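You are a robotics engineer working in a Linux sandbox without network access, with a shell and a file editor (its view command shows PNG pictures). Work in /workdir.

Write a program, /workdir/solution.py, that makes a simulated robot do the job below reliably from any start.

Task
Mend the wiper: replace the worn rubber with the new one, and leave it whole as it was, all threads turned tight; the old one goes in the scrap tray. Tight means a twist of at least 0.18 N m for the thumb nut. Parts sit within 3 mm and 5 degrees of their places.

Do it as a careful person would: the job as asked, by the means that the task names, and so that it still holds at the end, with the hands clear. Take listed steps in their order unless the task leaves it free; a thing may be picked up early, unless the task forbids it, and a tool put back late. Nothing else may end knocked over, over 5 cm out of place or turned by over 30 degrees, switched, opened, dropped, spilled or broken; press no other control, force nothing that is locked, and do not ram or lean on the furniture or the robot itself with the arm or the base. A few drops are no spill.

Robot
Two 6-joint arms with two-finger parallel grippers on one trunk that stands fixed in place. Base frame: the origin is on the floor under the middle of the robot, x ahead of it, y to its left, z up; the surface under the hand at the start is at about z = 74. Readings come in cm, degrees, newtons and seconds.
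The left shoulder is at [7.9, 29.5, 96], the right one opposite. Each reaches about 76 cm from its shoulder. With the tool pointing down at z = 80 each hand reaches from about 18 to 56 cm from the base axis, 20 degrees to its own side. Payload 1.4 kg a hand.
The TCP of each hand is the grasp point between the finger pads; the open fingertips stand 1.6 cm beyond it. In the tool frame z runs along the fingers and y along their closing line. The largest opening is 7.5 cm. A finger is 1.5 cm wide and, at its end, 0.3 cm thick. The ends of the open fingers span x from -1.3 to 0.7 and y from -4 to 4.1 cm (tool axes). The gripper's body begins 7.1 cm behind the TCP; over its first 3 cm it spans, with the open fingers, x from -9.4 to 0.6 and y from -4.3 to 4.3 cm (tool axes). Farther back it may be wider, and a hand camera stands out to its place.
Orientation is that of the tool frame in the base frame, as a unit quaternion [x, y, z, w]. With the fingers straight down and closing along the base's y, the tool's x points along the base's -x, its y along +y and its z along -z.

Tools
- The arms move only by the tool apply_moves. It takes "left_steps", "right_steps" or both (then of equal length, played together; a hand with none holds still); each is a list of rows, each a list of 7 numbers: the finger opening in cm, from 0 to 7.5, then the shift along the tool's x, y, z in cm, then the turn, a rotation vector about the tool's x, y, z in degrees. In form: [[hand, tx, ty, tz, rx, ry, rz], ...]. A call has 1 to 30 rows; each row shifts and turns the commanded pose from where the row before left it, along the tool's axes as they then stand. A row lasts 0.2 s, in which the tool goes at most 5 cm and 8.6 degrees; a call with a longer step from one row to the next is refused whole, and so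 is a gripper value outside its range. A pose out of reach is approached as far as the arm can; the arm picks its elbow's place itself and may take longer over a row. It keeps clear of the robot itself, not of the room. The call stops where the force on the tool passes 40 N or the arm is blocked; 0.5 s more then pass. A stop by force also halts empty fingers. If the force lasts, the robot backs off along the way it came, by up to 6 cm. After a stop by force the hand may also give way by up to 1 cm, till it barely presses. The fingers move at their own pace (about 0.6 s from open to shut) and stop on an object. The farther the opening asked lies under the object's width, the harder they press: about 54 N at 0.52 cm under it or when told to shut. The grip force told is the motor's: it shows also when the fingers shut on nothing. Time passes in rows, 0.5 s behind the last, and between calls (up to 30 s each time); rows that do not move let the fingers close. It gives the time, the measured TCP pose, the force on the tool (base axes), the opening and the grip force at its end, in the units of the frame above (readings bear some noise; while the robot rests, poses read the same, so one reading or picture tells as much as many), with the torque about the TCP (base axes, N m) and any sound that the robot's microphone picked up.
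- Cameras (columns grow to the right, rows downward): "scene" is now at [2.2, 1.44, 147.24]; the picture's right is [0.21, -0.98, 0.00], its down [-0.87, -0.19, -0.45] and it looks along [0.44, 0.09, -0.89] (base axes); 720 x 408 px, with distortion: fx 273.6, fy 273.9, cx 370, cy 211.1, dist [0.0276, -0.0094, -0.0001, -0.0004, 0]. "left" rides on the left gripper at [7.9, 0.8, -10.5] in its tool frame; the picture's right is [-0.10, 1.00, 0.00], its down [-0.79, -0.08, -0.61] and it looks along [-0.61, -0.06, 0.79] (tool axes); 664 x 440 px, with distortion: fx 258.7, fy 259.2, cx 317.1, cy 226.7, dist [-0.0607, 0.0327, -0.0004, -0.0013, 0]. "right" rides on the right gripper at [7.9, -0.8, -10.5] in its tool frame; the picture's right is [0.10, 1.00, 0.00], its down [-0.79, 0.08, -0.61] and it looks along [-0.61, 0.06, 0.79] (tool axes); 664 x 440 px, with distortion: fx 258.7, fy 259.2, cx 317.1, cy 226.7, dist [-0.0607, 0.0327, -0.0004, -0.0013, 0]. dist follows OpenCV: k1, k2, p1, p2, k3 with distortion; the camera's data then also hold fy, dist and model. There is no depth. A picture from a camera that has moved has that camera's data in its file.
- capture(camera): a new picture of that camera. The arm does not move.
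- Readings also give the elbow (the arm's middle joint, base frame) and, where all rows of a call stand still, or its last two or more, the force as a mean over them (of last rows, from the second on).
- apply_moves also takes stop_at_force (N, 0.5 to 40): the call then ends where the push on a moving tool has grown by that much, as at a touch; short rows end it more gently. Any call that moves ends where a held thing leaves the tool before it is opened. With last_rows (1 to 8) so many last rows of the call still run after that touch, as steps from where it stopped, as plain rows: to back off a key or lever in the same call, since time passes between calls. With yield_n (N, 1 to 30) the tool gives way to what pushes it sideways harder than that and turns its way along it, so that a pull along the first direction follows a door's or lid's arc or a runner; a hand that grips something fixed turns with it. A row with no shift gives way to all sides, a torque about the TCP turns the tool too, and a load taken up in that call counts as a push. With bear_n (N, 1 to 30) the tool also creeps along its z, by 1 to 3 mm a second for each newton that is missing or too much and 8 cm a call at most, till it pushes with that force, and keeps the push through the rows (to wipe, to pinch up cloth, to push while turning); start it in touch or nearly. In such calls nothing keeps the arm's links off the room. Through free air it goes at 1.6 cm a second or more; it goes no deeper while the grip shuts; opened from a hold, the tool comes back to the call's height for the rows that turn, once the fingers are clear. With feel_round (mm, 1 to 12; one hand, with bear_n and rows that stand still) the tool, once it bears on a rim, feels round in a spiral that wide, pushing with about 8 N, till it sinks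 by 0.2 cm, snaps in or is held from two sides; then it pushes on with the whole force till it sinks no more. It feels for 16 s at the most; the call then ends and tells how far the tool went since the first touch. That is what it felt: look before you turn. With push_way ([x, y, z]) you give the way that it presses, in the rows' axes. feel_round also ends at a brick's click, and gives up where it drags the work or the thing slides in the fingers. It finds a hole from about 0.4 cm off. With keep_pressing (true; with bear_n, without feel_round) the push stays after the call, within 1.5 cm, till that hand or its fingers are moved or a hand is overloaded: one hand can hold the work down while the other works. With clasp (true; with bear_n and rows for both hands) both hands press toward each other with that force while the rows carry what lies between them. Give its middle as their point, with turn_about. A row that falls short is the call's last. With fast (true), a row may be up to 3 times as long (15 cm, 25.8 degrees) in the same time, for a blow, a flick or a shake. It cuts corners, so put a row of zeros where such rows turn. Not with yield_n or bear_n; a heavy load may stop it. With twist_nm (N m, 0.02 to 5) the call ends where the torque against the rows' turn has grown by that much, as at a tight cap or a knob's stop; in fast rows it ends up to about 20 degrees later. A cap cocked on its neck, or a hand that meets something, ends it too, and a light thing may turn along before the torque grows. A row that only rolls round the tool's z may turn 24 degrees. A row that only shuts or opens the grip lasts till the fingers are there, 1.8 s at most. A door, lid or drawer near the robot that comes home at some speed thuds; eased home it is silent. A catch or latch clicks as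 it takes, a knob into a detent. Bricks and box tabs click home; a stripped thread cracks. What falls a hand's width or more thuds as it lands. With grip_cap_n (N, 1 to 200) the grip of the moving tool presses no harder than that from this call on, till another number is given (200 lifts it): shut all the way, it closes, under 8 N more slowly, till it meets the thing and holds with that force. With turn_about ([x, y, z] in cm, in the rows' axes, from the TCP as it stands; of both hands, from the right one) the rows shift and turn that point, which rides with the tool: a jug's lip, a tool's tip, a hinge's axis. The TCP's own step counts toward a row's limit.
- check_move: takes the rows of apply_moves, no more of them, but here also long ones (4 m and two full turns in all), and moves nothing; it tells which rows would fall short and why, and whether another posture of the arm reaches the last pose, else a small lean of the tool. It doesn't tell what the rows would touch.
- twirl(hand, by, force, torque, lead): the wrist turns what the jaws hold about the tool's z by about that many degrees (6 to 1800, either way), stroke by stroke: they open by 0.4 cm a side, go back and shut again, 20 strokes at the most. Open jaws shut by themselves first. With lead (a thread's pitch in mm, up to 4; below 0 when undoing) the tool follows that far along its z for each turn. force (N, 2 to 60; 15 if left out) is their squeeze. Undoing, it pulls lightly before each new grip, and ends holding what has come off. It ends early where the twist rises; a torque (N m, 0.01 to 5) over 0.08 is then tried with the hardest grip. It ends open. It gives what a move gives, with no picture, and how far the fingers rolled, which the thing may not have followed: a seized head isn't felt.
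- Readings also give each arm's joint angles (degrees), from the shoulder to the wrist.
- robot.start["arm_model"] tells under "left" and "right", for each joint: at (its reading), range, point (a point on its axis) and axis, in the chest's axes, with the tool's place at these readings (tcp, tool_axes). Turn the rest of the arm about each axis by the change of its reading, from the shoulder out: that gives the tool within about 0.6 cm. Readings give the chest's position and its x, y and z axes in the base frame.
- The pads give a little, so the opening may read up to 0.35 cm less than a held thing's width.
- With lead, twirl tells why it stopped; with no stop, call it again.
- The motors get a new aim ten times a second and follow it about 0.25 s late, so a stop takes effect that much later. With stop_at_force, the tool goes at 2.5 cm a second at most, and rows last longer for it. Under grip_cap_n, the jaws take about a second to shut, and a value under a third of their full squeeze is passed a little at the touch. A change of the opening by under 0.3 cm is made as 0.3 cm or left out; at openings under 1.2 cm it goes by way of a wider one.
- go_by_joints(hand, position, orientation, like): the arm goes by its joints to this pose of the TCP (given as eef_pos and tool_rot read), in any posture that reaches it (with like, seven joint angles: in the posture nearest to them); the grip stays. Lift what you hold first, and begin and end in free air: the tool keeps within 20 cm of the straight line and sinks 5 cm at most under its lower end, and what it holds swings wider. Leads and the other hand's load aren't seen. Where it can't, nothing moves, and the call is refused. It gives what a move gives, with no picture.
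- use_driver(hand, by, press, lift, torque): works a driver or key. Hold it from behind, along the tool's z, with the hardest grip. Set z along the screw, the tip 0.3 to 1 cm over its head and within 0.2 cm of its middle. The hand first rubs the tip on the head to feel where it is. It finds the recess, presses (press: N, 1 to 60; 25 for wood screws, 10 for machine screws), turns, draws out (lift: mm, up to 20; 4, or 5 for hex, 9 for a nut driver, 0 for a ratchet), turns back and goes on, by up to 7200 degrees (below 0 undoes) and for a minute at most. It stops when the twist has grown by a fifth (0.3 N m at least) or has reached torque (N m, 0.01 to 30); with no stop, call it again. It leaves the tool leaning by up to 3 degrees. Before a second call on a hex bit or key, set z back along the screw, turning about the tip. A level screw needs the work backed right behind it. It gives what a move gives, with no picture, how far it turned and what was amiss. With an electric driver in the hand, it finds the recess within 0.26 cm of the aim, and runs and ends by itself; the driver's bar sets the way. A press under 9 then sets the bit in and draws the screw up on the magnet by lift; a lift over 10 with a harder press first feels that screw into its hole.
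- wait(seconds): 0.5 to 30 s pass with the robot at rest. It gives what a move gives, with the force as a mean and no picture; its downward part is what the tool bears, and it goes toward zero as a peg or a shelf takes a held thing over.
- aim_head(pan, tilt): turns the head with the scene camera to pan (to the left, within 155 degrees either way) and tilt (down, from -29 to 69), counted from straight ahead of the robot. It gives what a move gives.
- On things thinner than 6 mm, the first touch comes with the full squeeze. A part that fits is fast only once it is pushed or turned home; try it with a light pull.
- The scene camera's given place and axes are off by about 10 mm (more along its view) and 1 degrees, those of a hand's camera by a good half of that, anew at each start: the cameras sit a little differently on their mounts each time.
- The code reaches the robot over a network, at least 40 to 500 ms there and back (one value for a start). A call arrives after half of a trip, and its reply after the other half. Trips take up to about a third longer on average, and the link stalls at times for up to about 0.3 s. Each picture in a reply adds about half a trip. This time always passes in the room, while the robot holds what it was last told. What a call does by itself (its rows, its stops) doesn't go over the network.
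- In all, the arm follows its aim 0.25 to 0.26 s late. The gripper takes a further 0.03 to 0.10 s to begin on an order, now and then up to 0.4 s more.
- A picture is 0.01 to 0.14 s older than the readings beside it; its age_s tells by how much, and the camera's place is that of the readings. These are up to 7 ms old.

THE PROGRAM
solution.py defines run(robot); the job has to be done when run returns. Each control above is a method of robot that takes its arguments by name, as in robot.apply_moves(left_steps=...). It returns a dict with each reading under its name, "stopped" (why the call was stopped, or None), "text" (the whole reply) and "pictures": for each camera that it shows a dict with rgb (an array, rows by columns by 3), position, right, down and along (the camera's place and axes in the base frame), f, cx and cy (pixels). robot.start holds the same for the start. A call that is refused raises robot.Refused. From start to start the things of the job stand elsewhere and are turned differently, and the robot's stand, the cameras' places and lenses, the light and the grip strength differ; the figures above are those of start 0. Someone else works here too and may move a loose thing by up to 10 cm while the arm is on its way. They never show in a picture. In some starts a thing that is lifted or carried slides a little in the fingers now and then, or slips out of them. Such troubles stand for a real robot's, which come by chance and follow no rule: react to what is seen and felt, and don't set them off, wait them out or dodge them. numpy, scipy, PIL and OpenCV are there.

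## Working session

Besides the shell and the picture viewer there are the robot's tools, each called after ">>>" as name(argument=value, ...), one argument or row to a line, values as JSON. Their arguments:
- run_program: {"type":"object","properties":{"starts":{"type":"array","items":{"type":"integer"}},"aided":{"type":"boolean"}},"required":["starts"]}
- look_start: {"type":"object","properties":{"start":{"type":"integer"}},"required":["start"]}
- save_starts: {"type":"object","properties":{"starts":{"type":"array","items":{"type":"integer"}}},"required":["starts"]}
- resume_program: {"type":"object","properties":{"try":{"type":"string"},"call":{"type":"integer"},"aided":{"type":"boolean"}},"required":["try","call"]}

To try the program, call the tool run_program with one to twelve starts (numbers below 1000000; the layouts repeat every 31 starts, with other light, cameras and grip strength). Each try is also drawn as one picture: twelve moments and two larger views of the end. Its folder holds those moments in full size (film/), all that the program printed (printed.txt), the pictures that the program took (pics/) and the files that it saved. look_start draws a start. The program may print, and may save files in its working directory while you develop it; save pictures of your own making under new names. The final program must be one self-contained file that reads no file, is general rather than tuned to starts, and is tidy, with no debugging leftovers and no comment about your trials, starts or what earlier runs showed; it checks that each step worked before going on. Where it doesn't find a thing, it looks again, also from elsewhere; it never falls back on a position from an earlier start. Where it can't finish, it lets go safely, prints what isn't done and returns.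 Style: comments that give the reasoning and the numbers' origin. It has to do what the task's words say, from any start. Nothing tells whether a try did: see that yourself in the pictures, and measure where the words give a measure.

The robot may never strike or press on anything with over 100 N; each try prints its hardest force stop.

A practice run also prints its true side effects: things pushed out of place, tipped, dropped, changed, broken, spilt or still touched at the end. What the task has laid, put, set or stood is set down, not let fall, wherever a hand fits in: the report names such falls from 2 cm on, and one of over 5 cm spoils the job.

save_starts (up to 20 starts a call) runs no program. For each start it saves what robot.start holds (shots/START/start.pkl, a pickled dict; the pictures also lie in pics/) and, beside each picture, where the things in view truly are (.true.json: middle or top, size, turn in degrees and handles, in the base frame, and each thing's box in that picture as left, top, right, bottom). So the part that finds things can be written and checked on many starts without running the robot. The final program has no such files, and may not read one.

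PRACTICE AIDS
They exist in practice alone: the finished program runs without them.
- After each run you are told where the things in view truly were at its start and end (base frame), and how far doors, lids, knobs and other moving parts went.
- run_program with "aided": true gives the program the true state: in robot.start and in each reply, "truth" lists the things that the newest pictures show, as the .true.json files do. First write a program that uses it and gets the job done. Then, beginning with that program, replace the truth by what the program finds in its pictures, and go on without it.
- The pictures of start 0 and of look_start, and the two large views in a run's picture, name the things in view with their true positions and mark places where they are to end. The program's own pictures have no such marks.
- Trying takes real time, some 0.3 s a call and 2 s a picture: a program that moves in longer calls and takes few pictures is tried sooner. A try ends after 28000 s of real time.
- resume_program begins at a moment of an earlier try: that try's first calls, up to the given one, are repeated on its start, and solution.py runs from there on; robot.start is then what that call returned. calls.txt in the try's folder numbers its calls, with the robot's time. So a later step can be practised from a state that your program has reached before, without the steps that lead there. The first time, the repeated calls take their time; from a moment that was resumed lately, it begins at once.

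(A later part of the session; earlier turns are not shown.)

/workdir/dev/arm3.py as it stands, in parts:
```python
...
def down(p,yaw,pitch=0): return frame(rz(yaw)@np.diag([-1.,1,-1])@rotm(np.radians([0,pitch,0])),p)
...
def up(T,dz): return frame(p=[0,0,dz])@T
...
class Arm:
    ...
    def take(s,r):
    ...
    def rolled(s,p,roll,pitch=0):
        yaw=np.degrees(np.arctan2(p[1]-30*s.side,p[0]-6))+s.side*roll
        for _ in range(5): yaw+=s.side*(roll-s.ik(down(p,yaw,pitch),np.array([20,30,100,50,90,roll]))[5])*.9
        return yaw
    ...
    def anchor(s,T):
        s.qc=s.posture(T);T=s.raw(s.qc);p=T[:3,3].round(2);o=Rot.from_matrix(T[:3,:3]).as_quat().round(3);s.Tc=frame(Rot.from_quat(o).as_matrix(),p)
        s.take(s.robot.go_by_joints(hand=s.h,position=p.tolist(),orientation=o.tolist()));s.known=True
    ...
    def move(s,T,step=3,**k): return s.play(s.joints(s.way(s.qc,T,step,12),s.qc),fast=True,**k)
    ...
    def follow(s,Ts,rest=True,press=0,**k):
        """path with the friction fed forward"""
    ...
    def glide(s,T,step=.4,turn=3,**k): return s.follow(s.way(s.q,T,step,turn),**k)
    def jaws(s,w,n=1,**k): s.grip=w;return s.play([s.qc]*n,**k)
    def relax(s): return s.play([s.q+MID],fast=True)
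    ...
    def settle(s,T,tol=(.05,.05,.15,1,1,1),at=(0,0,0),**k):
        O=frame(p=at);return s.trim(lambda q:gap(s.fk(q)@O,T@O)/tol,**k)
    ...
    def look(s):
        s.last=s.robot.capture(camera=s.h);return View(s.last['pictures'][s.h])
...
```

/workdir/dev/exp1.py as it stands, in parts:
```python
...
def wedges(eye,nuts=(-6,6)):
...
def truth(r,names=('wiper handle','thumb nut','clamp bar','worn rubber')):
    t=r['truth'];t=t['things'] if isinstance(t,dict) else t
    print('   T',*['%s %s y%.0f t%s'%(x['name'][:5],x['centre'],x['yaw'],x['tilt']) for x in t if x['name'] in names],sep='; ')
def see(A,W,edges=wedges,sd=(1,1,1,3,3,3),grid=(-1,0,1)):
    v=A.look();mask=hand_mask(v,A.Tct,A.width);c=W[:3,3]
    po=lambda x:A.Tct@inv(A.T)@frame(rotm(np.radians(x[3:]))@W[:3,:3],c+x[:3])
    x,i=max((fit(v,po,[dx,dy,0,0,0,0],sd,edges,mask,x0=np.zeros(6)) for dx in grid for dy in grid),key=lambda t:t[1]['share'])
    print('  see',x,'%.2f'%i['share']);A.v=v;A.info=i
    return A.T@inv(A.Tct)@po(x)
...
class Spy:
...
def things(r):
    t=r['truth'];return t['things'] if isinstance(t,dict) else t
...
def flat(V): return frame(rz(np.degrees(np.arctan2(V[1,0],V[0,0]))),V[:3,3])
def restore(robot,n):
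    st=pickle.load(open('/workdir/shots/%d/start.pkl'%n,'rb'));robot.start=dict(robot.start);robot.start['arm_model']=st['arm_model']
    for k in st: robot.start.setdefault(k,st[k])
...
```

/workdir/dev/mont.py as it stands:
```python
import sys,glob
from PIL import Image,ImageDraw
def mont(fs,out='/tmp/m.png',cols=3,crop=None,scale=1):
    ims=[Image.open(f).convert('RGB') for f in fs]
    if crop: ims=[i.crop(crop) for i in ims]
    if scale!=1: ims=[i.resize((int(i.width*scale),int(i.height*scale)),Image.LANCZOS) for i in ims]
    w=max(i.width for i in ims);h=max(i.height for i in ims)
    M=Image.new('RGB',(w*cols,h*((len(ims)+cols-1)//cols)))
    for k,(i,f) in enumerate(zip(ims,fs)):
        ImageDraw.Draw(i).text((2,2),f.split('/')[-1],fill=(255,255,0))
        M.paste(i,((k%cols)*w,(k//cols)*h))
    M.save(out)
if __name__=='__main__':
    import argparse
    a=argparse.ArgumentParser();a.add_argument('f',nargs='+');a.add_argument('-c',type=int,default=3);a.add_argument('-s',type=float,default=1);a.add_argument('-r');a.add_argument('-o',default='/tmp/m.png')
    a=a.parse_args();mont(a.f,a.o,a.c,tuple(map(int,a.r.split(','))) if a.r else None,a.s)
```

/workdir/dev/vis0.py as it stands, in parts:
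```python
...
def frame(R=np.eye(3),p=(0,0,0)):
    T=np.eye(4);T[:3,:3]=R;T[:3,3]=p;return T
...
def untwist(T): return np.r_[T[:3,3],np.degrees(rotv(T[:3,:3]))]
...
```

```bash
cd /workdir; cat > solution.py <<'E'
import sys; sys.path.insert(0,'/workdir/dev')
from exp1 import *
def run(robot):
    robot=Spy(robot);restore(robot,10)
    R=Arm(robot,'right');R.off,R.Tct,W,R.qc=pickle.load(open('/workdir/runs/018_start10/state.pkl','rb'));R.grip=4.8;R.take(R.r);R.anchor(up(R.T,2))
    SD=(1,1,1,.5,.5,3);ed=wedges
    p=ap(W,[-6,0,5]);Y1=R.rolled(p,100);at=lambda z,y,d=(0,0):down(ap(W,[-6+d[0],d[1],z]),y)
    loc=lambda:untwist(inv(W)@R.T)[:3]-[-6,0,0];z=4.65
    R.move(at(8,Y1));R.relax();W=flat(see(R,W,ed,SD));R.glide(at(z,Y1));W=flat(see(R,W,ed,SD,grid=(0,)));R.settle(at(z,Y1),(.1,.1,.15,1.2,1.2,3));R.jaws(0,grip_cap_n=60)
    y=Y1;hard=0
    for d in [0]+[3]*6+[10]*9+[-10]*7+[-4]*24:
        R.follow([at(z,y+d*t) for t in (.5,1,1,1)],press=12,rest=False);y+=d;R.look();t=things(R.last)
        wy=[x['yaw'] for x in t if x['name']=='wiper handle'];ny=[x['yaw'] for x in t if x['name']=='thumb nut' and x['centre'][1]>-2]
        print('q5 %.1f z %.2f lag %.1f Fz %.0f M %.2f tau %.2f'%(R.q[5],loc()[2],R.lag[5],R.F[2],R.M[2],R.tau[5]),wy,ny)
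        hard+=d<0 and R.M[2]>.45
        if hard>2: break
    R.relax();R.jaws(4.8);R.move(up(R.T,1.5))
E
```

```text
(no output)
```

>>> resume_program(
  try="027_start10",
  call=357,
  aided=true,
)

```text
start 10: the program crashed; ended at 614 s after 83 calls; force stops 0; side effects: sq nut0 is still touched; picture: runs/029_start10/film.png
truly, at the start (base frame, cm): wiper handle middle [40.7, -1.1, 75.8], turned -90.0 degrees; new rubber middle [51.9, -28.2, 75.0], turned -125.0 degrees; clamp bar middle [37.7, -1.1, 76.0], turned -90.0 degrees; thumb nut middle [37.7, 4.9, 77.2], turned -90.0 degrees; thumb nut middle [37.7, -7.1, 77.2], turned -90.0 degrees; worn rubber middle [36.7, -1.1, 75.0], turned -90.0 degrees; scrap top [53.3, 24.6, 74.4], turned -79.0 degrees; spare rubber board middle [52.0, -22.3, 74.3], turned -94.0 degrees; scrap tray middle [53.3, 24.6, 75.1], turned -79.0 degrees
truly, at the end (base frame, cm): wiper handle middle [40.5, -1.6, 75.8], turned -91.0 degrees; new rubber middle [51.9, -28.2, 75.0], turned -125.0 degrees; clamp bar middle [37.5, -1.6, 76.0], turned -91.0 degrees; thumb nut middle [37.6, 4.4, 77.2], turned -93.0 degrees; thumb nut middle [37.3, -7.6, 77.2], turned 129.0 degrees; worn rubber middle [36.5, -1.5, 75.0], turned -91.0 degrees; scrap top [53.3, 24.6, 74.4], turned -79.0 degrees; scrap tray middle [53.3, 24.6, 75.1], turned -79.0 degrees; spare rubber board middle [52.0, -22.3, 74.3], turned -94.0 degrees; wiper leaflet middle [78.5, 2.5, 87.3], turned -90.0 degrees
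.7 z 4.47 lag -0.9 Fz 12 M -0.05 tau -0.10 [-91.0] [-42.0]
q5 44.4 z 4.46 lag -1.0 Fz 12 M -0.06 tau -0.09 [-91.0] [-32.0]
q5 35.2 z 4.47 lag -1.1 Fz 11 M -0.07 tau -0.04 [-91.0] [-22.0]
q5 25.6 z 4.49 lag -0.7 Fz 12 M -0.05 tau -0.07 [-91.0] [-11.0]
q5 16.4 z 4.50 lag -0.7 Fz 12 M -0.03 tau -0.03 [-91.0] [-1.0]
q5 7.5 z 4.49 lag -1.0 Fz 12 M -0.08 tau 0.03 [-91.0] [9.0]
q5 -1.9 z 4.57 lag -0.7 Fz 6 M -0.07 tau 0.07 [-91.0] [19.0]
q5 6.4 z 4.57 lag 1.3 Fz 8 M 0.07 tau -0.09 [-91.0] [19.0]
q5 15.6 z 4.55 lag 1.3 Fz 11 M 0.05 tau -0.02 [-91.0] [9.0]
q5 24.7 z 4.55 lag 1.3 Fz 11 M 0.06 tau 0.02 [-91.0] [-1.0]
q5 33.8 z 4.53 lag 1.5 Fz 10 M 0.04 tau -0.00 [-91.0] [-11.0]
q5 43.4 z 4.49 lag 1.2 Fz 11 M 0.05 tau 0.07 [-91.0] [-21.0]
q5 52.7 z 4.47 lag 1.3 Fz 11 M 0.09 tau 0.04 [-91.0] [-31.0]
q5 62.2 z 4.44 lag 1.3 Fz 11 M 0.07 tau 0.06 [-91.0] [-40.0]
q5 66.1 z 4.45 lag 1.2 Fz 11 M 0.05 tau 0.10 [-91.0] [-44.0]
q5 70.2 z 4.44 lag 0.9 Fz 10 M 0.05 tau 0.13 [-91.0] [-49.0]
q5 74.1 z 4.43 lag 0.9 Fz 11 M 0.03 tau 0.15 [-91.0] [-53.0]
q5 77.9 z 4.42 lag 1.0 Fz 10 M 0.08 tau 0.05 [-91.0] [-57.0]
q5 81.8 z 4.41 lag 1.0 Fz 10 M 0.07 tau 0.08 [-91.0] [-61.0]
q5 85.7 z 4.39 lag 1.1 Fz 9 M 0.04 tau 0.04 [-91.0] [-64.0]
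q5 89.6 z 4.38 lag 1.1 Fz 10 M 0.06 tau 0.06 [-91.0] [-68.0]
q5 93.7 z 4.38 lag 1.1 Fz 11 M 0.08 tau 0.08 [-91.0] [-72.0]
q5 98.0 z 4.37 lag 0.8 Fz 10 M 0.08 tau 0.11 [-91.0] [-77.0]
q5 101.7 z 4.36 lag 1.1 Fz 10 M 0.08 tau 0.04 [-91.0] [-81.0]
q5 106.1 z 4.36 lag 0.8 Fz 10 M 0.09 tau 0.07 [-91.0] [-85.0]
q5 110.4 z 4.36 lag 0.6 Fz 10 M 0.05 tau 0.12 [-91.0] [-89.0]
q5 114.6 z 4.36 lag 0.6 Fz 10 M 0.02 tau 0.14 [-91.0] [-93.0]
Traceback (most recent call last):
  File "solution.py", line 12, in run
    R.follow([at(z,y+d*t) for t in (.5,1,1,1)],press=12,rest=False);y+=d;R.look();t=things(R.last)
    ~~~~~~~~^^^^^^^^^^^^^^^^^^^^^^^^^^^^^^^^^^^^^^^^^^^^^^^^^^^^^^^
  File "/workdir/dev/arm3.py", line 71, in follow
    return s.play(out,fast=True,**k)
           ~~~~~~^^^^^^^^^^^^^^^^^^^
  File "/workdir/dev/arm3.py", line 39, in play
    Q=np.array(Q);assert (Q>s.K.lim[:,0]).all() and (Q<s.K.lim[:,1]).all(),Q[-1]
                         ^^^^^^^^^^^^^^^^^^^^^^^^^^^^^^^^^^^^^^^^^^^^^^^^^
AssertionError: [ 42.11  50.97  83.03  52.92  90.67 119.24]
```

```bash
cd /workdir; d=$(ls -d runs/* | tail -1); head -20 $d/printed.txt
```

```text
  see [-0.41 -0.14  0.21 -0.07 -0.21 -1.28] 0.82
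  see [-0.1   0.05  0.06 -0.07  0.1   0.05] 0.87
q5 99.7 z 4.51 lag 1.1 Fz 11 M 0.03 tau 0.16 [-91.0] [-91.0]
q5 97.0 z 4.43 lag -0.4 Fz 12 M -0.07 tau -0.07 [-91.0] [-88.0]
q5 94.1 z 4.43 lag -0.5 Fz 12 M -0.05 tau -0.11 [-91.0] [-86.0]
q5 91.4 z 4.44 lag -0.8 Fz 12 M -0.04 tau -0.13 [-91.0] [-83.0]
q5 88.5 z 4.44 lag -0.9 Fz 12 M -0.07 tau -0.10 [-91.0] [-80.0]
q5 85.6 z 4.43 lag -1.0 Fz 12 M -0.06 tau -0.06 [-91.0] [-77.0]
q5 82.5 z 4.44 lag -0.8 Fz 12 M -0.06 tau -0.12 [-91.0] [-73.0]
q5 72.8 z 4.45 lag -0.9 Fz 12 M -0.07 tau -0.06 [-91.0] [-63.0]
q5 63.1 z 4.47 lag -0.8 Fz 12 M -0.03 tau -0.10 [-91.0] [-52.0]
q5 53.7 z 4.47 lag -0.9 Fz 12 M -0.05 tau -0.10 [-91.0] [-42.0]
q5 44.4 z 4.46 lag -1.0 Fz 12 M -0.06 tau -0.09 [-91.0] [-32.0]
q5 35.2 z 4.47 lag -1.1 Fz 11 M -0.07 tau -0.04 [-91.0] [-22.0]
q5 25.6 z 4.49 lag -0.7 Fz 12 M -0.05 tau -0.07 [-91.0] [-11.0]
q5 16.4 z 4.50 lag -0.7 Fz 12 M -0.03 tau -0.03 [-91.0] [-1.0]
q5 7.5 z 4.49 lag -1.0 Fz 12 M -0.08 tau 0.03 [-91.0] [9.0]
q5 -1.9 z 4.57 lag -0.7 Fz 6 M -0.07 tau 0.07 [-91.0] [19.0]
q5 6.4 z 4.57 lag 1.3 Fz 8 M 0.07 tau -0.09 [-91.0] [19.0]
q5 15.6 z 4.55 lag 1.3 Fz 11 M 0.05 tau -0.02 [-91.0] [9.0]
```

```bash
cd /workdir; tail -1 runs/029_start10/calls.txt; cat > solution.py <<'E'
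import sys; sys.path.insert(0,'/workdir/dev')
from exp1 import *
def run(robot):
    robot=Spy(robot);restore(robot,10)
    R=Arm(robot,'right');R.off,R.Tct,W,R.qc=pickle.load(open('/workdir/runs/018_start10/state.pkl','rb'));R.grip=4.8;R.take(R.r);R.anchor(up(R.T,2))
    SD=(1,1,1,.5,.5,3);ed=wedges
    p=ap(W,[-6,0,5]);Y1=R.rolled(p,-40);at=lambda z,y,d=(0,0):down(ap(W,[-6+d[0],d[1],z]),y)
    loc=lambda:untwist(inv(W)@R.T)[:3]-[-6,0,0];z=4.65
    R.move(at(8,Y1));R.relax();W=flat(see(R,W,ed,SD));R.glide(at(z,Y1));W=flat(see(R,W,ed,SD,grid=(0,)));R.settle(at(z,Y1),(.1,.1,.15,1.2,1.2,3));R.jaws(0,grip_cap_n=60)
    y=Y1;hard=0
    for d in [0]+[-3]*40:
        R.follow([at(z,y+d*t) for t in (.5,1,1,1)],press=14,rest=False);y+=d;R.look();t=things(R.last)
        wy=[x['yaw'] for x in t if x['name']=='wiper handle'];ny=[x['yaw'] for x in t if x['name']=='thumb nut' and x['centre'][1]>-2]
        print('q5 %.1f z %.2f lag %.1f Fz %.0f M %.2f w %.2f'%(R.q[5],loc()[2],R.lag[5],R.F[2],R.M[2],R.width),wy,ny)
        hard+=d<0 and R.M[2]>.45
        if hard>1: break
    for d in [2]*12:
        R.follow([at(z,y+d*t) for t in (.5,1,1,1)],press=14,rest=False);y+=d;R.look();t=things(R.last)
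        wy=[x['yaw'] for x in t if x['name']=='wiper handle'];ny=[x['yaw'] for x in t if x['name']=='thumb nut' and x['centre'][1]>-2]
        print('q5 %.1f z %.2f lag %.1f Fz %.0f M %.2f w %.2f'%(R.q[5],loc()[2],R.lag[5],R.F[2],R.M[2],R.width),wy,ny)
    R.relax();R.jaws(4.8);R.move(up(R.T,1.5))
E
```

```text
440 614.2 s capture
```

>>> resume_program(
  try="027_start10",
  call=357,
  aided=true,
)

```text
start 10: the program ran to its end; ended at 642 s after 118 calls; force stops 0; side effects: none; picture: runs/030_start10/film.png
truly, at the start (base frame, cm): wiper handle middle [40.7, -1.1, 75.8], turned -90.0 degrees; new rubber middle [51.9, -28.2, 75.0], turned -125.0 degrees; clamp bar middle [37.7, -1.1, 76.0], turned -90.0 degrees; thumb nut middle [37.7, 4.9, 77.2], turned -90.0 degrees; thumb nut middle [37.7, -7.1, 77.2], turned -90.0 degrees; worn rubber middle [36.7, -1.1, 75.0], turned -90.0 degrees; scrap top [53.3, 24.6, 74.4], turned -79.0 degrees; spare rubber board middle [52.0, -22.3, 74.3], turned -94.0 degrees; scrap tray middle [53.3, 24.6, 75.1], turned -79.0 degrees
truly, at the end (base frame, cm): wiper handle middle [40.3, -1.6, 75.8], turned -91.0 degrees; new rubber middle [51.9, -28.2, 75.0], turned -125.0 degrees; clamp bar middle [37.4, -1.6, 76.0], turned -91.0 degrees; thumb nut middle [37.5, 4.4, 77.2], turned -163.0 degrees; thumb nut middle [37.2, -7.6, 77.2], turned 130.0 degrees; worn rubber middle [36.4, -1.5, 75.0], turned -91.0 degrees; scrap top [53.3, 24.6, 74.4], turned -79.0 degrees; scrap tray middle [53.3, 24.6, 75.1], turned -79.0 degrees; spare rubber board middle [52.0, -22.3, 74.3], turned -94.0 degrees; wiper leaflet middle [78.5, 2.5, 87.3], turned -90.0 degrees
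7 w 2.48 [-91.0] [-124.0]
q5 -7.2 z 4.48 lag 1.2 Fz 14 M 0.08 w 2.48 [-91.0] [-127.0]
q5 -4.5 z 4.47 lag 1.2 Fz 13 M 0.06 w 2.48 [-91.0] [-130.0]
q5 -1.8 z 4.58 lag 1.3 Fz 8 M 0.08 w 2.48 [-91.0] [-133.0]
q5 0.8 z 4.51 lag 1.4 Fz 12 M 0.07 w 2.48 [-91.0] [-136.0]
q5 3.8 z 4.54 lag 1.1 Fz 10 M 0.04 w 2.48 [-91.0] [-139.0]
q5 6.4 z 4.54 lag 1.3 Fz 9 M 0.08 w 2.48 [-91.0] [-142.0]
q5 9.2 z 4.54 lag 1.2 Fz 12 M 0.09 w 2.48 [-91.0] [-145.0]
q5 11.8 z 4.53 lag 1.4 Fz 12 M 0.05 w 2.48 [-91.0] [-148.0]
q5 14.6 z 4.52 lag 1.3 Fz 13 M 0.07 w 2.48 [-91.0] [-151.0]
q5 17.0 z 4.50 lag 1.7 Fz 11 M 0.05 w 2.48 [-91.0] [-153.0]
q5 19.8 z 4.51 lag 1.6 Fz 13 M 0.09 w 2.48 [-91.0] [-156.0]
q5 22.3 z 4.50 lag 1.9 Fz 12 M 0.15 w 2.48 [-91.0] [-159.0]
q5 24.5 z 4.50 lag 2.4 Fz 11 M 0.25 w 2.48 [-91.0] [-161.0]
q5 27.4 z 4.49 lag 2.3 Fz 12 M 0.21 w 2.48 [-91.0] [-165.0]
q5 30.1 z 4.50 lag 2.3 Fz 13 M 0.23 w 2.48 [-91.0] [-167.0]
q5 32.4 z 4.49 lag 2.9 Fz 12 M 0.32 w 2.48 [-91.0] [-170.0]
q5 35.1 z 4.48 lag 2.9 Fz 13 M 0.29 w 2.48 [-91.0] [-172.0]
q5 37.9 z 4.48 lag 2.9 Fz 13 M 0.35 w 2.48 [-91.0] [-175.0]
q5 40.3 z 4.49 lag 3.3 Fz 12 M 0.41 w 2.48 [-91.0] [-176.0]
q5 43.6 z 4.44 lag 2.8 Fz 12 M 0.32 w 2.48 [-91.0] [-177.0]
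q5 46.8 z 4.39 lag 2.4 Fz 12 M 0.27 w 2.48 [-91.0] [-177.0]
q5 50.2 z 4.35 lag 1.9 Fz 12 M 0.17 w 2.45 [-91.0] [-177.0]
q5 53.5 z 4.32 lag 1.4 Fz 12 M 0.06 w 2.42 [-91.0] [-177.0]
q5 56.8 z 4.29 lag 0.9 Fz 12 M 0.03 w 2.39 [-91.0] [-177.0]
q5 60.6 z 4.27 lag -0.0 Fz 12 M -0.13 w 2.34 [-91.0] [-177.0]
q5 62.4 z 4.25 lag 1.0 Fz 12 M 0.05 w 2.32 [-91.0] [-177.0]
q5 64.3 z 4.24 lag 2.0 Fz 12 M 0.21 w 2.29 [-91.0] [-177.0]
q5 66.0 z 4.23 lag 3.2 Fz 12 M 0.41 w 2.30 [-91.0] [-178.0]
q5 68.3 z 4.22 lag 3.8 Fz 12 M 0.53 w 2.30 [-91.0] [180.0]
q5 68.4 z 4.16 lag 0.6 Fz 12 M 0.15 w 2.30 [-91.0] [179.0]
q5 67.9 z 4.14 lag -0.8 Fz 13 M -0.13 w 2.29 [-91.0] [179.0]
q5 67.1 z 4.14 lag -2.0 Fz 13 M -0.26 w 2.29 [-91.0] [180.0]
q5 65.7 z 4.14 lag -2.5 Fz 13 M -0.36 w 2.29 [-91.0] [-180.0]
q5 63.8 z 4.14 lag -2.5 Fz 13 M -0.38 w 2.29 [-91.0] [-178.0]
q5 61.9 z 4.13 lag -2.5 Fz 12 M -0.38 w 2.29 [-91.0] [-176.0]
q5 60.6 z 4.13 lag -3.1 Fz 12 M -0.36 w 2.29 [-91.0] [-175.0]
q5 58.2 z 4.14 lag -2.6 Fz 12 M -0.38 w 2.29 [-91.0] [-173.0]
q5 56.1 z 4.14 lag -2.4 Fz 13 M -0.30 w 2.29 [-91.0] [-171.0]
q5 53.5 z 4.13 lag -1.7 Fz 12 M -0.24 w 2.29 [-91.0] [-168.0]
q5 51.6 z 4.12 lag -1.7 Fz 12 M -0.19 w 2.30 [-91.0] [-166.0]
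q5 49.6 z 4.13 lag -1.5 Fz 13 M -0.17 w 2.30 [-91.0] [-164.0]
```

```bash
cd /workdir; d=$(ls -d runs/* | tail -1); head -20 $d/printed.txt
```

```text
  see [-0.4  -0.13  0.06  0.13  0.39 -1.34] 0.88
  see [-0.02  0.    0.1  -0.06  0.4   0.28] 0.85
q5 -40.0 z 4.50 lag -0.4 Fz 12 M -0.03 w 2.48 [-91.0] [-91.0]
q5 -37.6 z 4.49 lag 1.2 Fz 13 M 0.05 w 2.48 [-91.0] [-93.0]
q5 -35.1 z 4.48 lag 1.5 Fz 14 M 0.07 w 2.48 [-91.0] [-96.0]
q5 -32.1 z 4.48 lag 1.3 Fz 14 M 0.06 w 2.48 [-91.0] [-99.0]
q5 -29.5 z 4.48 lag 1.4 Fz 14 M 0.06 w 2.48 [-91.0] [-102.0]
q5 -26.4 z 4.47 lag 1.1 Fz 14 M 0.09 w 2.48 [-91.0] [-105.0]
q5 -23.7 z 4.47 lag 1.2 Fz 14 M 0.10 w 2.48 [-91.0] [-108.0]
q5 -21.0 z 4.47 lag 1.2 Fz 15 M 0.09 w 2.48 [-91.0] [-111.0]
q5 -18.1 z 4.47 lag 1.1 Fz 13 M 0.08 w 2.48 [-91.0] [-115.0]
q5 -15.3 z 4.46 lag 1.0 Fz 14 M 0.09 w 2.48 [-91.0] [-118.0]
q5 -12.7 z 4.47 lag 1.2 Fz 13 M 0.03 w 2.48 [-91.0] [-121.0]
q5 -10.0 z 4.54 lag 1.2 Fz 10 M 0.07 w 2.48 [-91.0] [-124.0]
q5 -7.2 z 4.48 lag 1.2 Fz 14 M 0.08 w 2.48 [-91.0] [-127.0]
q5 -4.5 z 4.47 lag 1.2 Fz 13 M 0.06 w 2.48 [-91.0] [-130.0]
q5 -1.8 z 4.58 lag 1.3 Fz 8 M 0.08 w 2.48 [-91.0] [-133.0]
q5 0.8 z 4.51 lag 1.4 Fz 12 M 0.07 w 2.48 [-91.0] [-136.0]
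q5 3.8 z 4.54 lag 1.1 Fz 10 M 0.04 w 2.48 [-91.0] [-139.0]
q5 6.4 z 4.54 lag 1.3 Fz 9 M 0.08 w 2.48 [-91.0] [-142.0]
```

```bash
cd /workdir; cat > solution.py <<'E'
import sys; sys.path.insert(0,'/workdir/dev')
from exp1 import *
def run(robot):
    robot=Spy(robot);restore(robot,10)
    R=Arm(robot,'right');R.off,R.Tct,W,R.qc=pickle.load(open('/workdir/runs/018_start10/state.pkl','rb'));R.grip=4.8;R.take(R.r);R.anchor(up(R.T,2))
    SD=(1,1,1,.5,.5,3);ed=wedges
    p=ap(W,[6,0,5]);Y1=R.rolled(p,-100);at=lambda z,y,d=(0,0):down(ap(W,[6+d[0],d[1],z]),y)
    loc=lambda:untwist(inv(W)@R.T)[:3]-[6,0,0];z=4.75
    R.move(at(8,Y1));R.relax();W=flat(see(R,W,ed,SD));R.glide(at(z,Y1));W=flat(see(R,W,ed,SD,grid=(0,)));R.settle(at(z,Y1),(.1,.1,.15,1.2,1.2,3));R.jaws(0,grip_cap_n=200)
    y=Y1;hard=0;out=''
    for d in [0]+[-5]*36:
        R.follow([at(z,y+d*t) for t in (.5,1,1,1)],press=14,rest=False);y+=d;R.look();t=things(R.last)
        wy=[x['yaw'] for x in t if x['name']=='wiper handle'];ny=[x['yaw'] for x in t if x['name']=='thumb nut' and x['centre'][1]<-2]
        print('%.0f z%.2f M%.2f w%.2f'%(R.q[5],loc()[2],R.M[2],R.width),*wy,*ny)
        hard+=d<0 and R.M[2]>.5
        if hard>3: break
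    R.relax();R.jaws(4.8);R.move(up(R.T,1.5))
E
```

```text
(no output)
```

>>> resume_program(
  try="027_start10",
  call=357,
  aided=true,
)

```text
start 10: the program ran to its end; ended at 584 s after 41 calls; force stops 0; side effects: none; picture: runs/031_start10/film.png
truly, at the start (base frame, cm): wiper handle middle [40.7, -1.1, 75.8], turned -90.0 degrees; new rubber middle [51.9, -28.2, 75.0], turned -125.0 degrees; clamp bar middle [37.7, -1.1, 76.0], turned -90.0 degrees; thumb nut middle [37.7, 4.9, 77.2], turned -90.0 degrees; thumb nut middle [37.7, -7.1, 77.2], turned -90.0 degrees; worn rubber middle [36.7, -1.1, 75.0], turned -90.0 degrees; scrap top [53.3, 24.6, 74.4], turned -79.0 degrees; spare rubber board middle [52.0, -22.3, 74.3], turned -94.0 degrees; scrap tray middle [53.3, 24.6, 75.1], turned -79.0 degrees
truly, at the end (base frame, cm): wiper handle middle [40.5, -1.6, 75.8], turned -92.0 degrees; new rubber middle [51.9, -28.2, 75.0], turned -125.0 degrees; clamp bar middle [37.5, -1.5, 76.0], turned -91.0 degrees; thumb nut middle [37.7, 4.4, 77.2], turned -92.0 degrees; thumb nut middle [37.3, -7.5, 77.2], turned 100.0 degrees; worn rubber middle [36.5, -1.5, 75.0], turned -92.0 degrees; scrap top [53.3, 24.6, 74.4], turned -79.0 degrees; spare rubber board middle [52.0, -22.3, 74.3], turned -94.0 degrees; scrap tray middle [53.3, 24.6, 75.1], turned -79.0 degrees; wiper leaflet middle [78.5, 2.5, 87.3], turned -90.0 degrees
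  see [-0.42 -0.34  0.06 -0.15  0.33 -1.33] 0.63
  see [ 0.02  0.01  0.04 -0.25  0.25  0.39] 0.64
-100 z4.71 M-0.04 w2.40 -91.0 129.0
-97 z4.64 M0.35 w2.40 -91.0 126.0
-92 z4.62 M0.34 w2.40 -91.0 121.0
-87 z4.64 M0.34 w2.40 -92.0 117.0
-83 z4.65 M0.46 w2.40 -92.0 112.0
-78 z4.64 M0.54 w2.40 -92.0 108.0
-74 z4.64 M0.56 w2.40 -92.0 104.0
-69 z4.60 M0.56 w2.43 -92.0 103.0
-64 z4.55 M0.50 w2.48 -92.0 102.0
-58 z4.50 M0.38 w2.48 -92.0 101.0
-53 z4.44 M0.20 w2.46 -92.0 101.0
-48 z4.41 M0.11 w2.43 -92.0 101.0
-42 z4.38 M-0.02 w2.36 -92.0 101.0
-38 z4.36 M0.13 w2.31 -92.0 101.0
-36 z4.35 M0.52 w2.30 -92.0 101.0
```

```bash
cd /workdir; cat > dev/layouts.py <<'E'
import json,numpy as np,cv2,pickle
def rect(c,s,y):
    a=np.radians(y);R=np.array([[np.cos(a),-np.sin(a)],[np.sin(a),np.cos(a)]])
    return np.array([[1,1],[1,-1],[-1,-1],[-1,1]])*np.array(s[:2])/2@R.T+c[:2]
if __name__=='__main__':
    ims=[];S=2.4
    for n in range(31):
        t=json.load(open(f'shots/{n}/pics/000_scene.true.json'))['things'];im=np.full((150,220,3),255,np.uint8)
        for c in('left','right'): t+=json.load(open(f'shots/{n}/pics/000_{c}.true.json'))['things']
        px=lambda P:np.c_[110-P[:,1]*S,150-(P[:,0]-17)*S].round().astype(np.int32)
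        for name,col in(('spare rubber board',(120,170,200)),('scrap tray',(0,0,220)),('new rubber',(0,170,0)),('wiper handle',(150,150,150)),('worn rubber',(0,120,255))):
            for x in t:
                if x['name']==name: cv2.fillPoly(im,[px(rect(x['centre'],x['size'],x['yaw']))],col);break
        cv2.polylines(im,[px(rect([34,0],[10.85,22],0))],True,(0,0,0));cv2.putText(im,str(n),(2,12),0,.4,(0,0,0));cv2.rectangle(im,(0,0),(219,149),(0,0,0))
        for s in(1,-1): cv2.circle(im,tuple(px(np.array([[6,30*s]]))[0].tolist()),int(47*S),(200,100,100))
        ims.append(im);s=pickle.load(open(f'shots/{n}/start.pkl','rb'))
        if n%6==0: print(n,s['chest position'],[x['foot_top_z'] for x in t if x['name']=='wiper handle'][:1],s['arm_model']['left']['point'][0])
    ims+=[ims[0]*0]*5
    cv2.imwrite('/tmp/m.png',np.vstack([np.hstack(ims[i:i+6]) for i in range(0,36,6)]))
E
python3 dev/layouts.py
```

```text
0 [0.01, 0.0, 96.0] [[74.0, 77.6]] [6.0, 30.0, -4.09]
6 [0.0, -0.01, 95.98] [[74.0, 77.6]] [6.0, 30.0, -4.09]
12 [-0.01, 0.01, 96.0] [[74.0, 77.6]] [6.0, 30.0, -4.09]
18 [-0.01, 0.0, 95.99] [[74.0, 77.6]] [6.0, 30.0, -4.09]
24 [0.0, 0.01, 96.0] [[74.0, 77.6]] [6.0, 30.0, -4.09]
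30 [0.0, 0.0, 96.0] [[74.0, 77.6]] [6.0, 30.0, -4.09]
```

View /tmp/m.png

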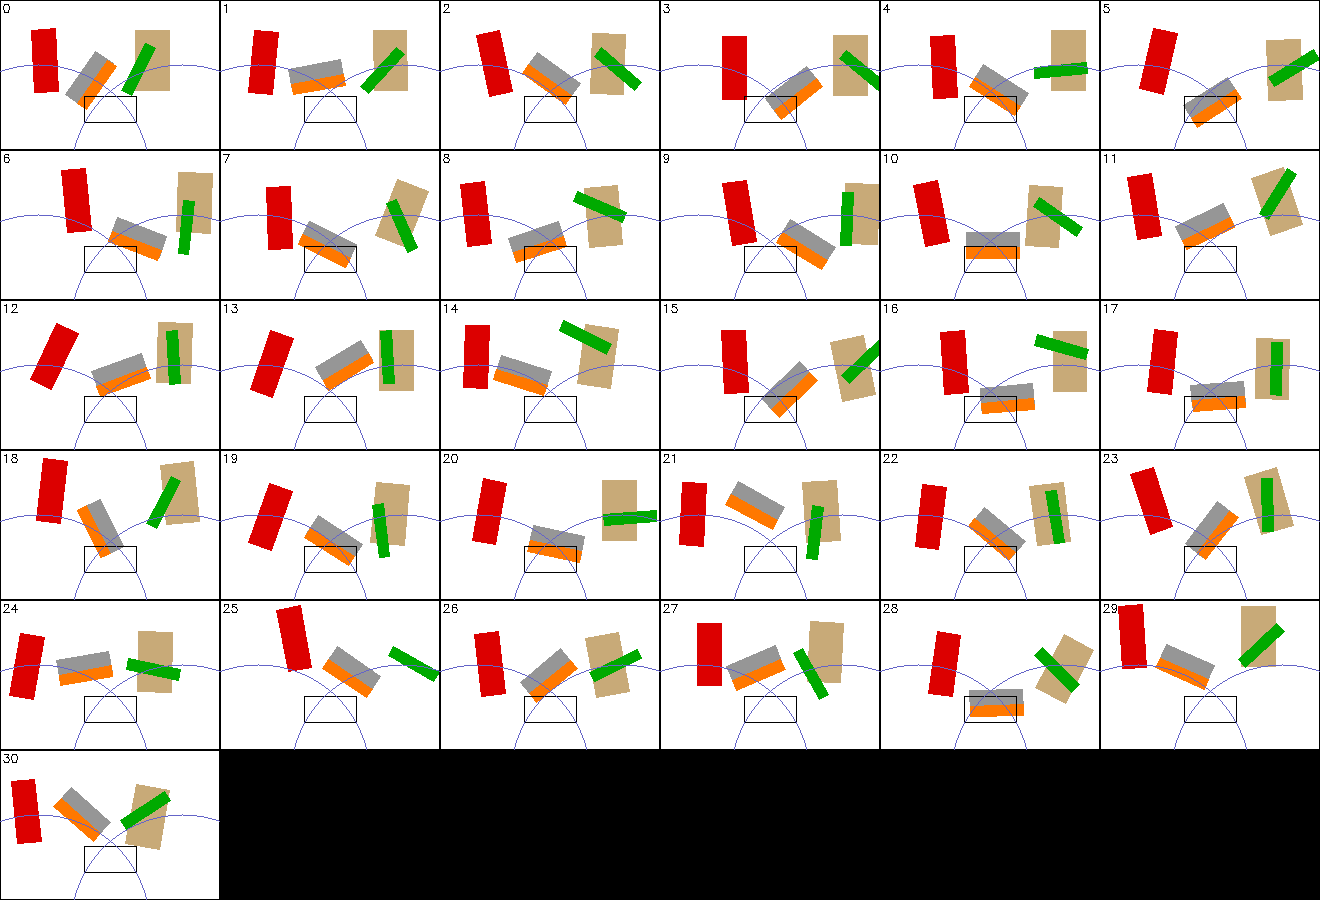

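```bash
cd /workdir; cat > solution.py <<'E'
import sys; sys.path.insert(0,'/workdir/dev')
from exp1 import *
def run(robot):
    robot=Spy(robot);restore(robot,10)
    R=Arm(robot,'right');R.off,R.Tct,W,R.qc=pickle.load(open('/workdir/runs/018_start10/state.pkl','rb'));R.grip=0;R.anchor(up(R.cmd,1))
    SD=(1,1,1,.5,.5,3);N=('wiper handle','thumb nut','clamp bar','worn rubber');log=[]
    def snap(tag):
        v=R.look();log.append((tag,R.last['pictures']['right'],R.T,R.width,things(R.last)));print(tag,robot.n)
    def park(p,z,yaw=0,w=4.8):
        R.move(down([*p,80.5],yaw));R.glide(down([*p,z-.1],yaw));R.jaws(w);R.move(down([*p,84],yaw));R.relax();snap('parked');truth(R.last,N)
    R.move(up(R.T,1));park((27,-18),75.8)
    p=ap(W,[-6,0,5]);Y1=R.rolled(p,-105);Y0=R.rolled(p,105);at=lambda z,y:down(ap(W,[-6,0,z]),y);ed=lambda e:wedges(e,(-6,));z=4.5
    R.move(at(9,Y0));R.relax();W=flat(see(R,W,ed,SD))
    for k in range(11):
        R.move(at(z+1.4,Y0));R.glide(at(z,Y0));W=flat(see(R,W,ed,SD,grid=(0,)));R.settle(at(z,Y0),(.1,.1,.15,1.2,1.2,3));R.jaws(0,grip_cap_n=25)
        rise=(Y1-Y0)/3600;R.follow([at(z+rise*t,Y0+(Y1-Y0)*t) for t in np.linspace(0,1,21)[1:]]);z+=rise
        if k<10: R.jaws(4.8);R.move(up(R.T,1.4))
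    R.glide(up(R.T,2));snap('nut up');truth(R.last,N);park((32,-18),75.8)
    at=lambda z,v=0:W@frame(p=[0,v,z])@down([0,0,0],0)
    R.move(at(12));R.relax();W=flat(see(R,W,lambda e:wedges(e,()),SD));snap('no nuts')
    R.jaws(4.2);R.move(at(6));R.glide(at(3.3));W=flat(see(R,W,lambda e:wedges(e,()),SD,grid=(0,)));R.settle(at(3.3),(.15,.1,.08,1,1,1));snap('bar open');R.jaws(0,grip_cap_n=30);snap('bar shut');print(R.width)
    R.glide(at(6.5));snap('bar up');truth(R.last,N);R.move(at(8));R.relax();snap('bar up2')
    R.move(down([23,-27,82],-90));park((23,-27),75.8,-90,4.2)
    R.move(at(12,-1));R.relax();snap('rubber');R.jaws(6.2);R.move(at(6,-1));R.glide(at(2.35,-1));R.settle(at(2.35,-1),(.15,.1,.08,1,1,1));snap('rub open');R.jaws(0,grip_cap_n=30);snap('rub shut');print(R.width)
    R.glide(at(6.,-1));snap('rub up');truth(R.last,N);R.move(at(8,-1));R.relax();snap('rub up2')
    R.move(down([36,-28,82],-90));park((36,-28),75.75,-90,6.2)
    for u,z,y in((0,12,0),(0,7,0),(0,9,90),(6,7,60),(0,18,45)):
        R.move(W@down([u,0,z],y));R.relax();snap('bare')
    R.move(down([45,-28,86],-125+90));R.relax();snap('new');R.move(down([49,-27,82],-125+180));R.relax();snap('new')
    pickle.dump((R.off,R.Tct,W,log),open('state.pkl','wb'))
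E
```

```text
(no output)
```

>>> resume_program(
  try="018_start10",
  call=218,
  aided=true,
)

```text
start 10: the program crashed; ended at 581 s after 135 calls; force stops 0; side effects: none; picture: runs/032_start10/film.png
truly, at the start (base frame, cm): wiper handle middle [40.7, -1.1, 75.8], turned -90.0 degrees; new rubber middle [51.9, -28.2, 75.0], turned -125.0 degrees; clamp bar middle [37.7, -1.1, 76.0], turned -90.0 degrees; thumb nut middle [37.7, 4.9, 77.2], turned -90.0 degrees; thumb nut middle [37.7, -7.1, 77.2], turned -90.0 degrees; worn rubber middle [36.7, -1.1, 75.0], turned -90.0 degrees; scrap top [53.3, 24.6, 74.4], turned -79.0 degrees; spare rubber board middle [52.0, -22.3, 74.3], turned -94.0 degrees; scrap tray middle [53.3, 24.6, 75.1], turned -79.0 degrees
truly, at the end (base frame, cm): wiper handle middle [40.0, -1.4, 75.8], turned -85.0 degrees; new rubber middle [51.9, -28.2, 75.0], turned -125.0 degrees; clamp bar middle [37.0, -1.6, 76.0], turned -85.0 degrees; thumb nut middle [31.7, -17.4, 74.7], turned 13.0 degrees; thumb nut middle [26.3, -17.2, 74.7], turned 65.0 degrees; worn rubber middle [36.1, -1.7, 75.0], turned -85.0 degrees; scrap top [53.3, 24.6, 74.4], turned -79.0 degrees; spare rubber board middle [52.0, -22.3, 74.3], turned -94.0 degrees; scrap tray middle [53.3, 24.6, 75.1], turned -79.0 degrees
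parked 8
   T; wiper [40.8, -1.2, 75.8] y-90 t0; clamp [37.8, -1.2, 76.0] y-90 t0; thumb [37.8, 4.8, 77.2] y-90 t0; thumb [26.3, -17.2, 74.7] y65 t0; worn  [36.9, -1.2, 75.0] y-90 t0
  see [-0.09  0.21  0.14 -0.11 -0.16  0.25] 0.98
  see [-0.05  0.08  0.02  0.29 -0.13  0.02] 0.90
  see [ 0.07 -0.15  0.14  0.18 -0.03  0.57] 0.83
  see [-0.1  -0.09 -0.01  0.26  0.24  0.4 ] 0.86
  see [-0.08 -0.17 -0.03  0.05  0.34  0.3 ] 0.87
  see [-0.08 -0.01  0.05  0.2   0.37  0.38] 0.84
  see [-0.02 -0.13  0.01  0.21  0.19  0.37] 0.76
  see [-0.1  -0.    0.01  0.32  0.2   0.44] 0.74
  see [-0.08 -0.02  0.12  0.16  0.22  0.45] 0.56
  see [-0.08 -0.07  0.1   0.14  0.28  0.49] 0.63
  see [-0.13 -0.07  0.03  0.14  0.18  0.61] 0.62
  see [-0.1  -0.04 -0.34  0.18 -0.01  0.53] 0.72
nut up 129
   T; wiper [40.0, -1.4, 75.8] y-85 t0; clamp [37.0, -1.6, 76.0] y-85 t0; thumb [36.3, 4.2, 79.3] y171 t0; thumb [26.3, -17.2, 74.7] y65 t0; worn  [36.1, -1.7, 75.0] y-85 t0
parked 135
   T; wiper [40.0, -1.4, 75.8] y-85 t0; clamp [37.0, -1.6, 76.0] y-85 t0; thumb [31.7, -17.4, 74.7] y13 t0; thumb [26.3, -17.2, 74.7] y65 t0; worn  [36.1, -1.7, 75.0] y-85 t0
Traceback (most recent call last):
  File "solution.py", line 20, in run
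    R.move(at(12));R.relax();W=flat(see(R,W,lambda e:wedges(e,()),SD));snap('no nuts')
    ~~~~~~^^^^^^^^
  File "/workdir/dev/arm3.py", line 60, in move
    def move(s,T,step=3,**k): return s.play(s.joints(s.way(s.qc,T,step,12),s.qc),fast=True,**k)
                                     ~~~~~~^^^^^^^^^^^^^^^^^^^^^^^^^^^^^^^^^^^^^^^^^^^^^^^^^^^^
  File "/workdir/dev/arm3.py", line 39, in play
    Q=np.array(Q);assert (Q>s.K.lim[:,0]).all() and (Q<s.K.lim[:,1]).all(),Q[-1]
                         ^^^^^^^^^^^^^^^^^^^^^^^^^^^^^^^^^^^^^^^^^^^^^^^^^
AssertionError: [ 35.93  31.36  92.22  57.79  88.56 123.64]
```

```bash
cd /workdir; tail -1 runs/032_start10/calls.txt; python3 - <<'E'
s=open('solution.py').read()
a=s.index("    R.move(up(R.T,1));park((27");b=s.index("    at=lambda z,v=0")
s=s[:a]+"    W=frame(rz(-85),[37,-1.6,74])\n"+s[b:]
s=s.replace("R.grip=0;R.anchor(up(R.cmd,1))","R.grip=4.8;R.take(R.r);R.anchor(up(R.T,1))").replace("down([0,0,0],0)","down([0,0,0],180)").replace("-27,82],-90","-27,82],90").replace("75.8,-90","75.8,90").replace("-28,82],-90","-28,82],90").replace("75.75,-90","75.75,90").replace("(23,-27)","(22,-32)").replace("[23,-27,","[22,-32,").replace("(36,-28)","(32,-33)").replace("[36,-28,","[32,-33,")
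s=s.replace("(0,12,0),(0,7,0),(0,9,90),(6,7,60),(0,18,45)","(0,12,180),(0,7,180),(0,9,90),(6,7,60),(0,18,135)")
open('solution.py','w').write(s)
E
```

```text
353 580.5 s capture
```

>>> resume_program(
  try="032_start10",
  call=353,
  aided=true,
)

```text
start 10: the program ran to its end; ended at 664 s after 73 calls; force stops 0; side effects: none; picture: runs/033_start10/film.png
truly, at the start (base frame, cm): wiper handle middle [40.7, -1.1, 75.8], turned -90.0 degrees; new rubber middle [51.9, -28.2, 75.0], turned -125.0 degrees; clamp bar middle [37.7, -1.1, 76.0], turned -90.0 degrees; thumb nut middle [37.7, 4.9, 77.2], turned -90.0 degrees; thumb nut middle [37.7, -7.1, 77.2], turned -90.0 degrees; worn rubber middle [36.7, -1.1, 75.0], turned -90.0 degrees; scrap top [53.3, 24.6, 74.4], turned -79.0 degrees; spare rubber board middle [52.0, -22.3, 74.3], turned -94.0 degrees; scrap tray middle [53.3, 24.6, 75.1], turned -79.0 degrees
truly, at the end (base frame, cm): 
  see [ 0.76 -1.28 -0.05 -0.04 -0.22  0.09] 0.93
no nuts 5
  see [ 0.15 -0.27 -0.03  0.13 -0.75 -0.04] 0.66
bar open 12
bar shut 14
2.15
bar up 16
   T; wiper [40.1, -1.4, 75.8] y-84 t0; clamp [37.0, -1.9, 78.3] y-85 t0; thumb [31.6, -17.3, 74.7] y69 t0; thumb [26.4, -17.3, 74.7] y61 t0; worn  [36.2, -1.8, 75.0] y-85 t0
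bar up2 19
   > 20 apply_moves stopped in row 4 (right hand): the held thing left the tool; the commanded pose is now the measured one
parked 26
   T
rubber 29
rub open 38
rub shut 40
4.28
rub up 42
   T
rub up2 45
parked 52
   T
bare 55
bare 58
bare 61
bare 64
bare 67
new 70
new 73
```

View /workdir/runs/033_start10/film.png

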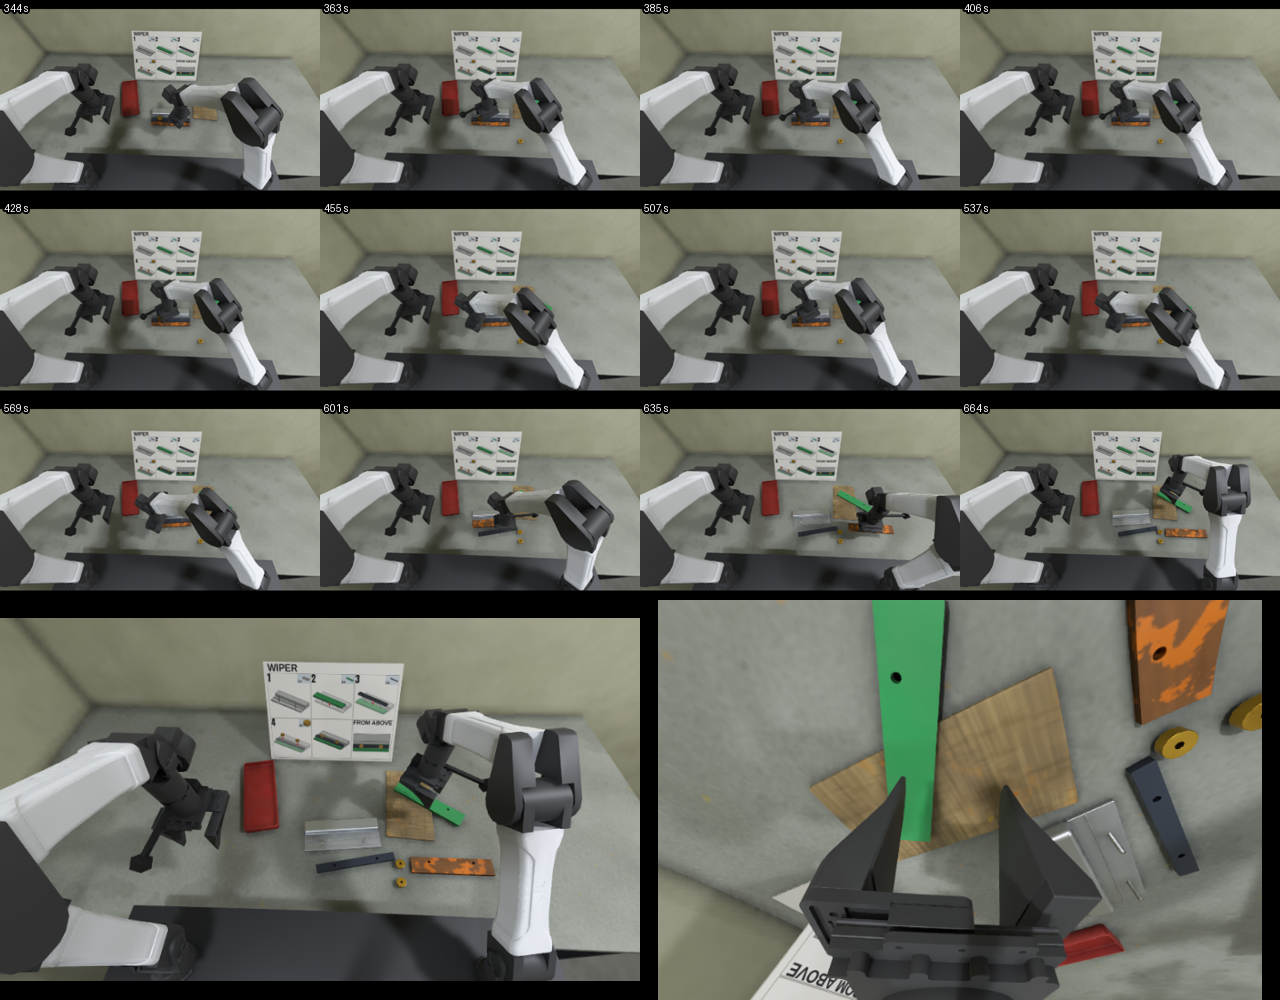

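```bash
cd /workdir; python3 dev/mont.py runs/033_start10/pics/*.png -c 4 -s .6; ls runs/033_start10/pics/*.png | wc -l
```

```text
22
```

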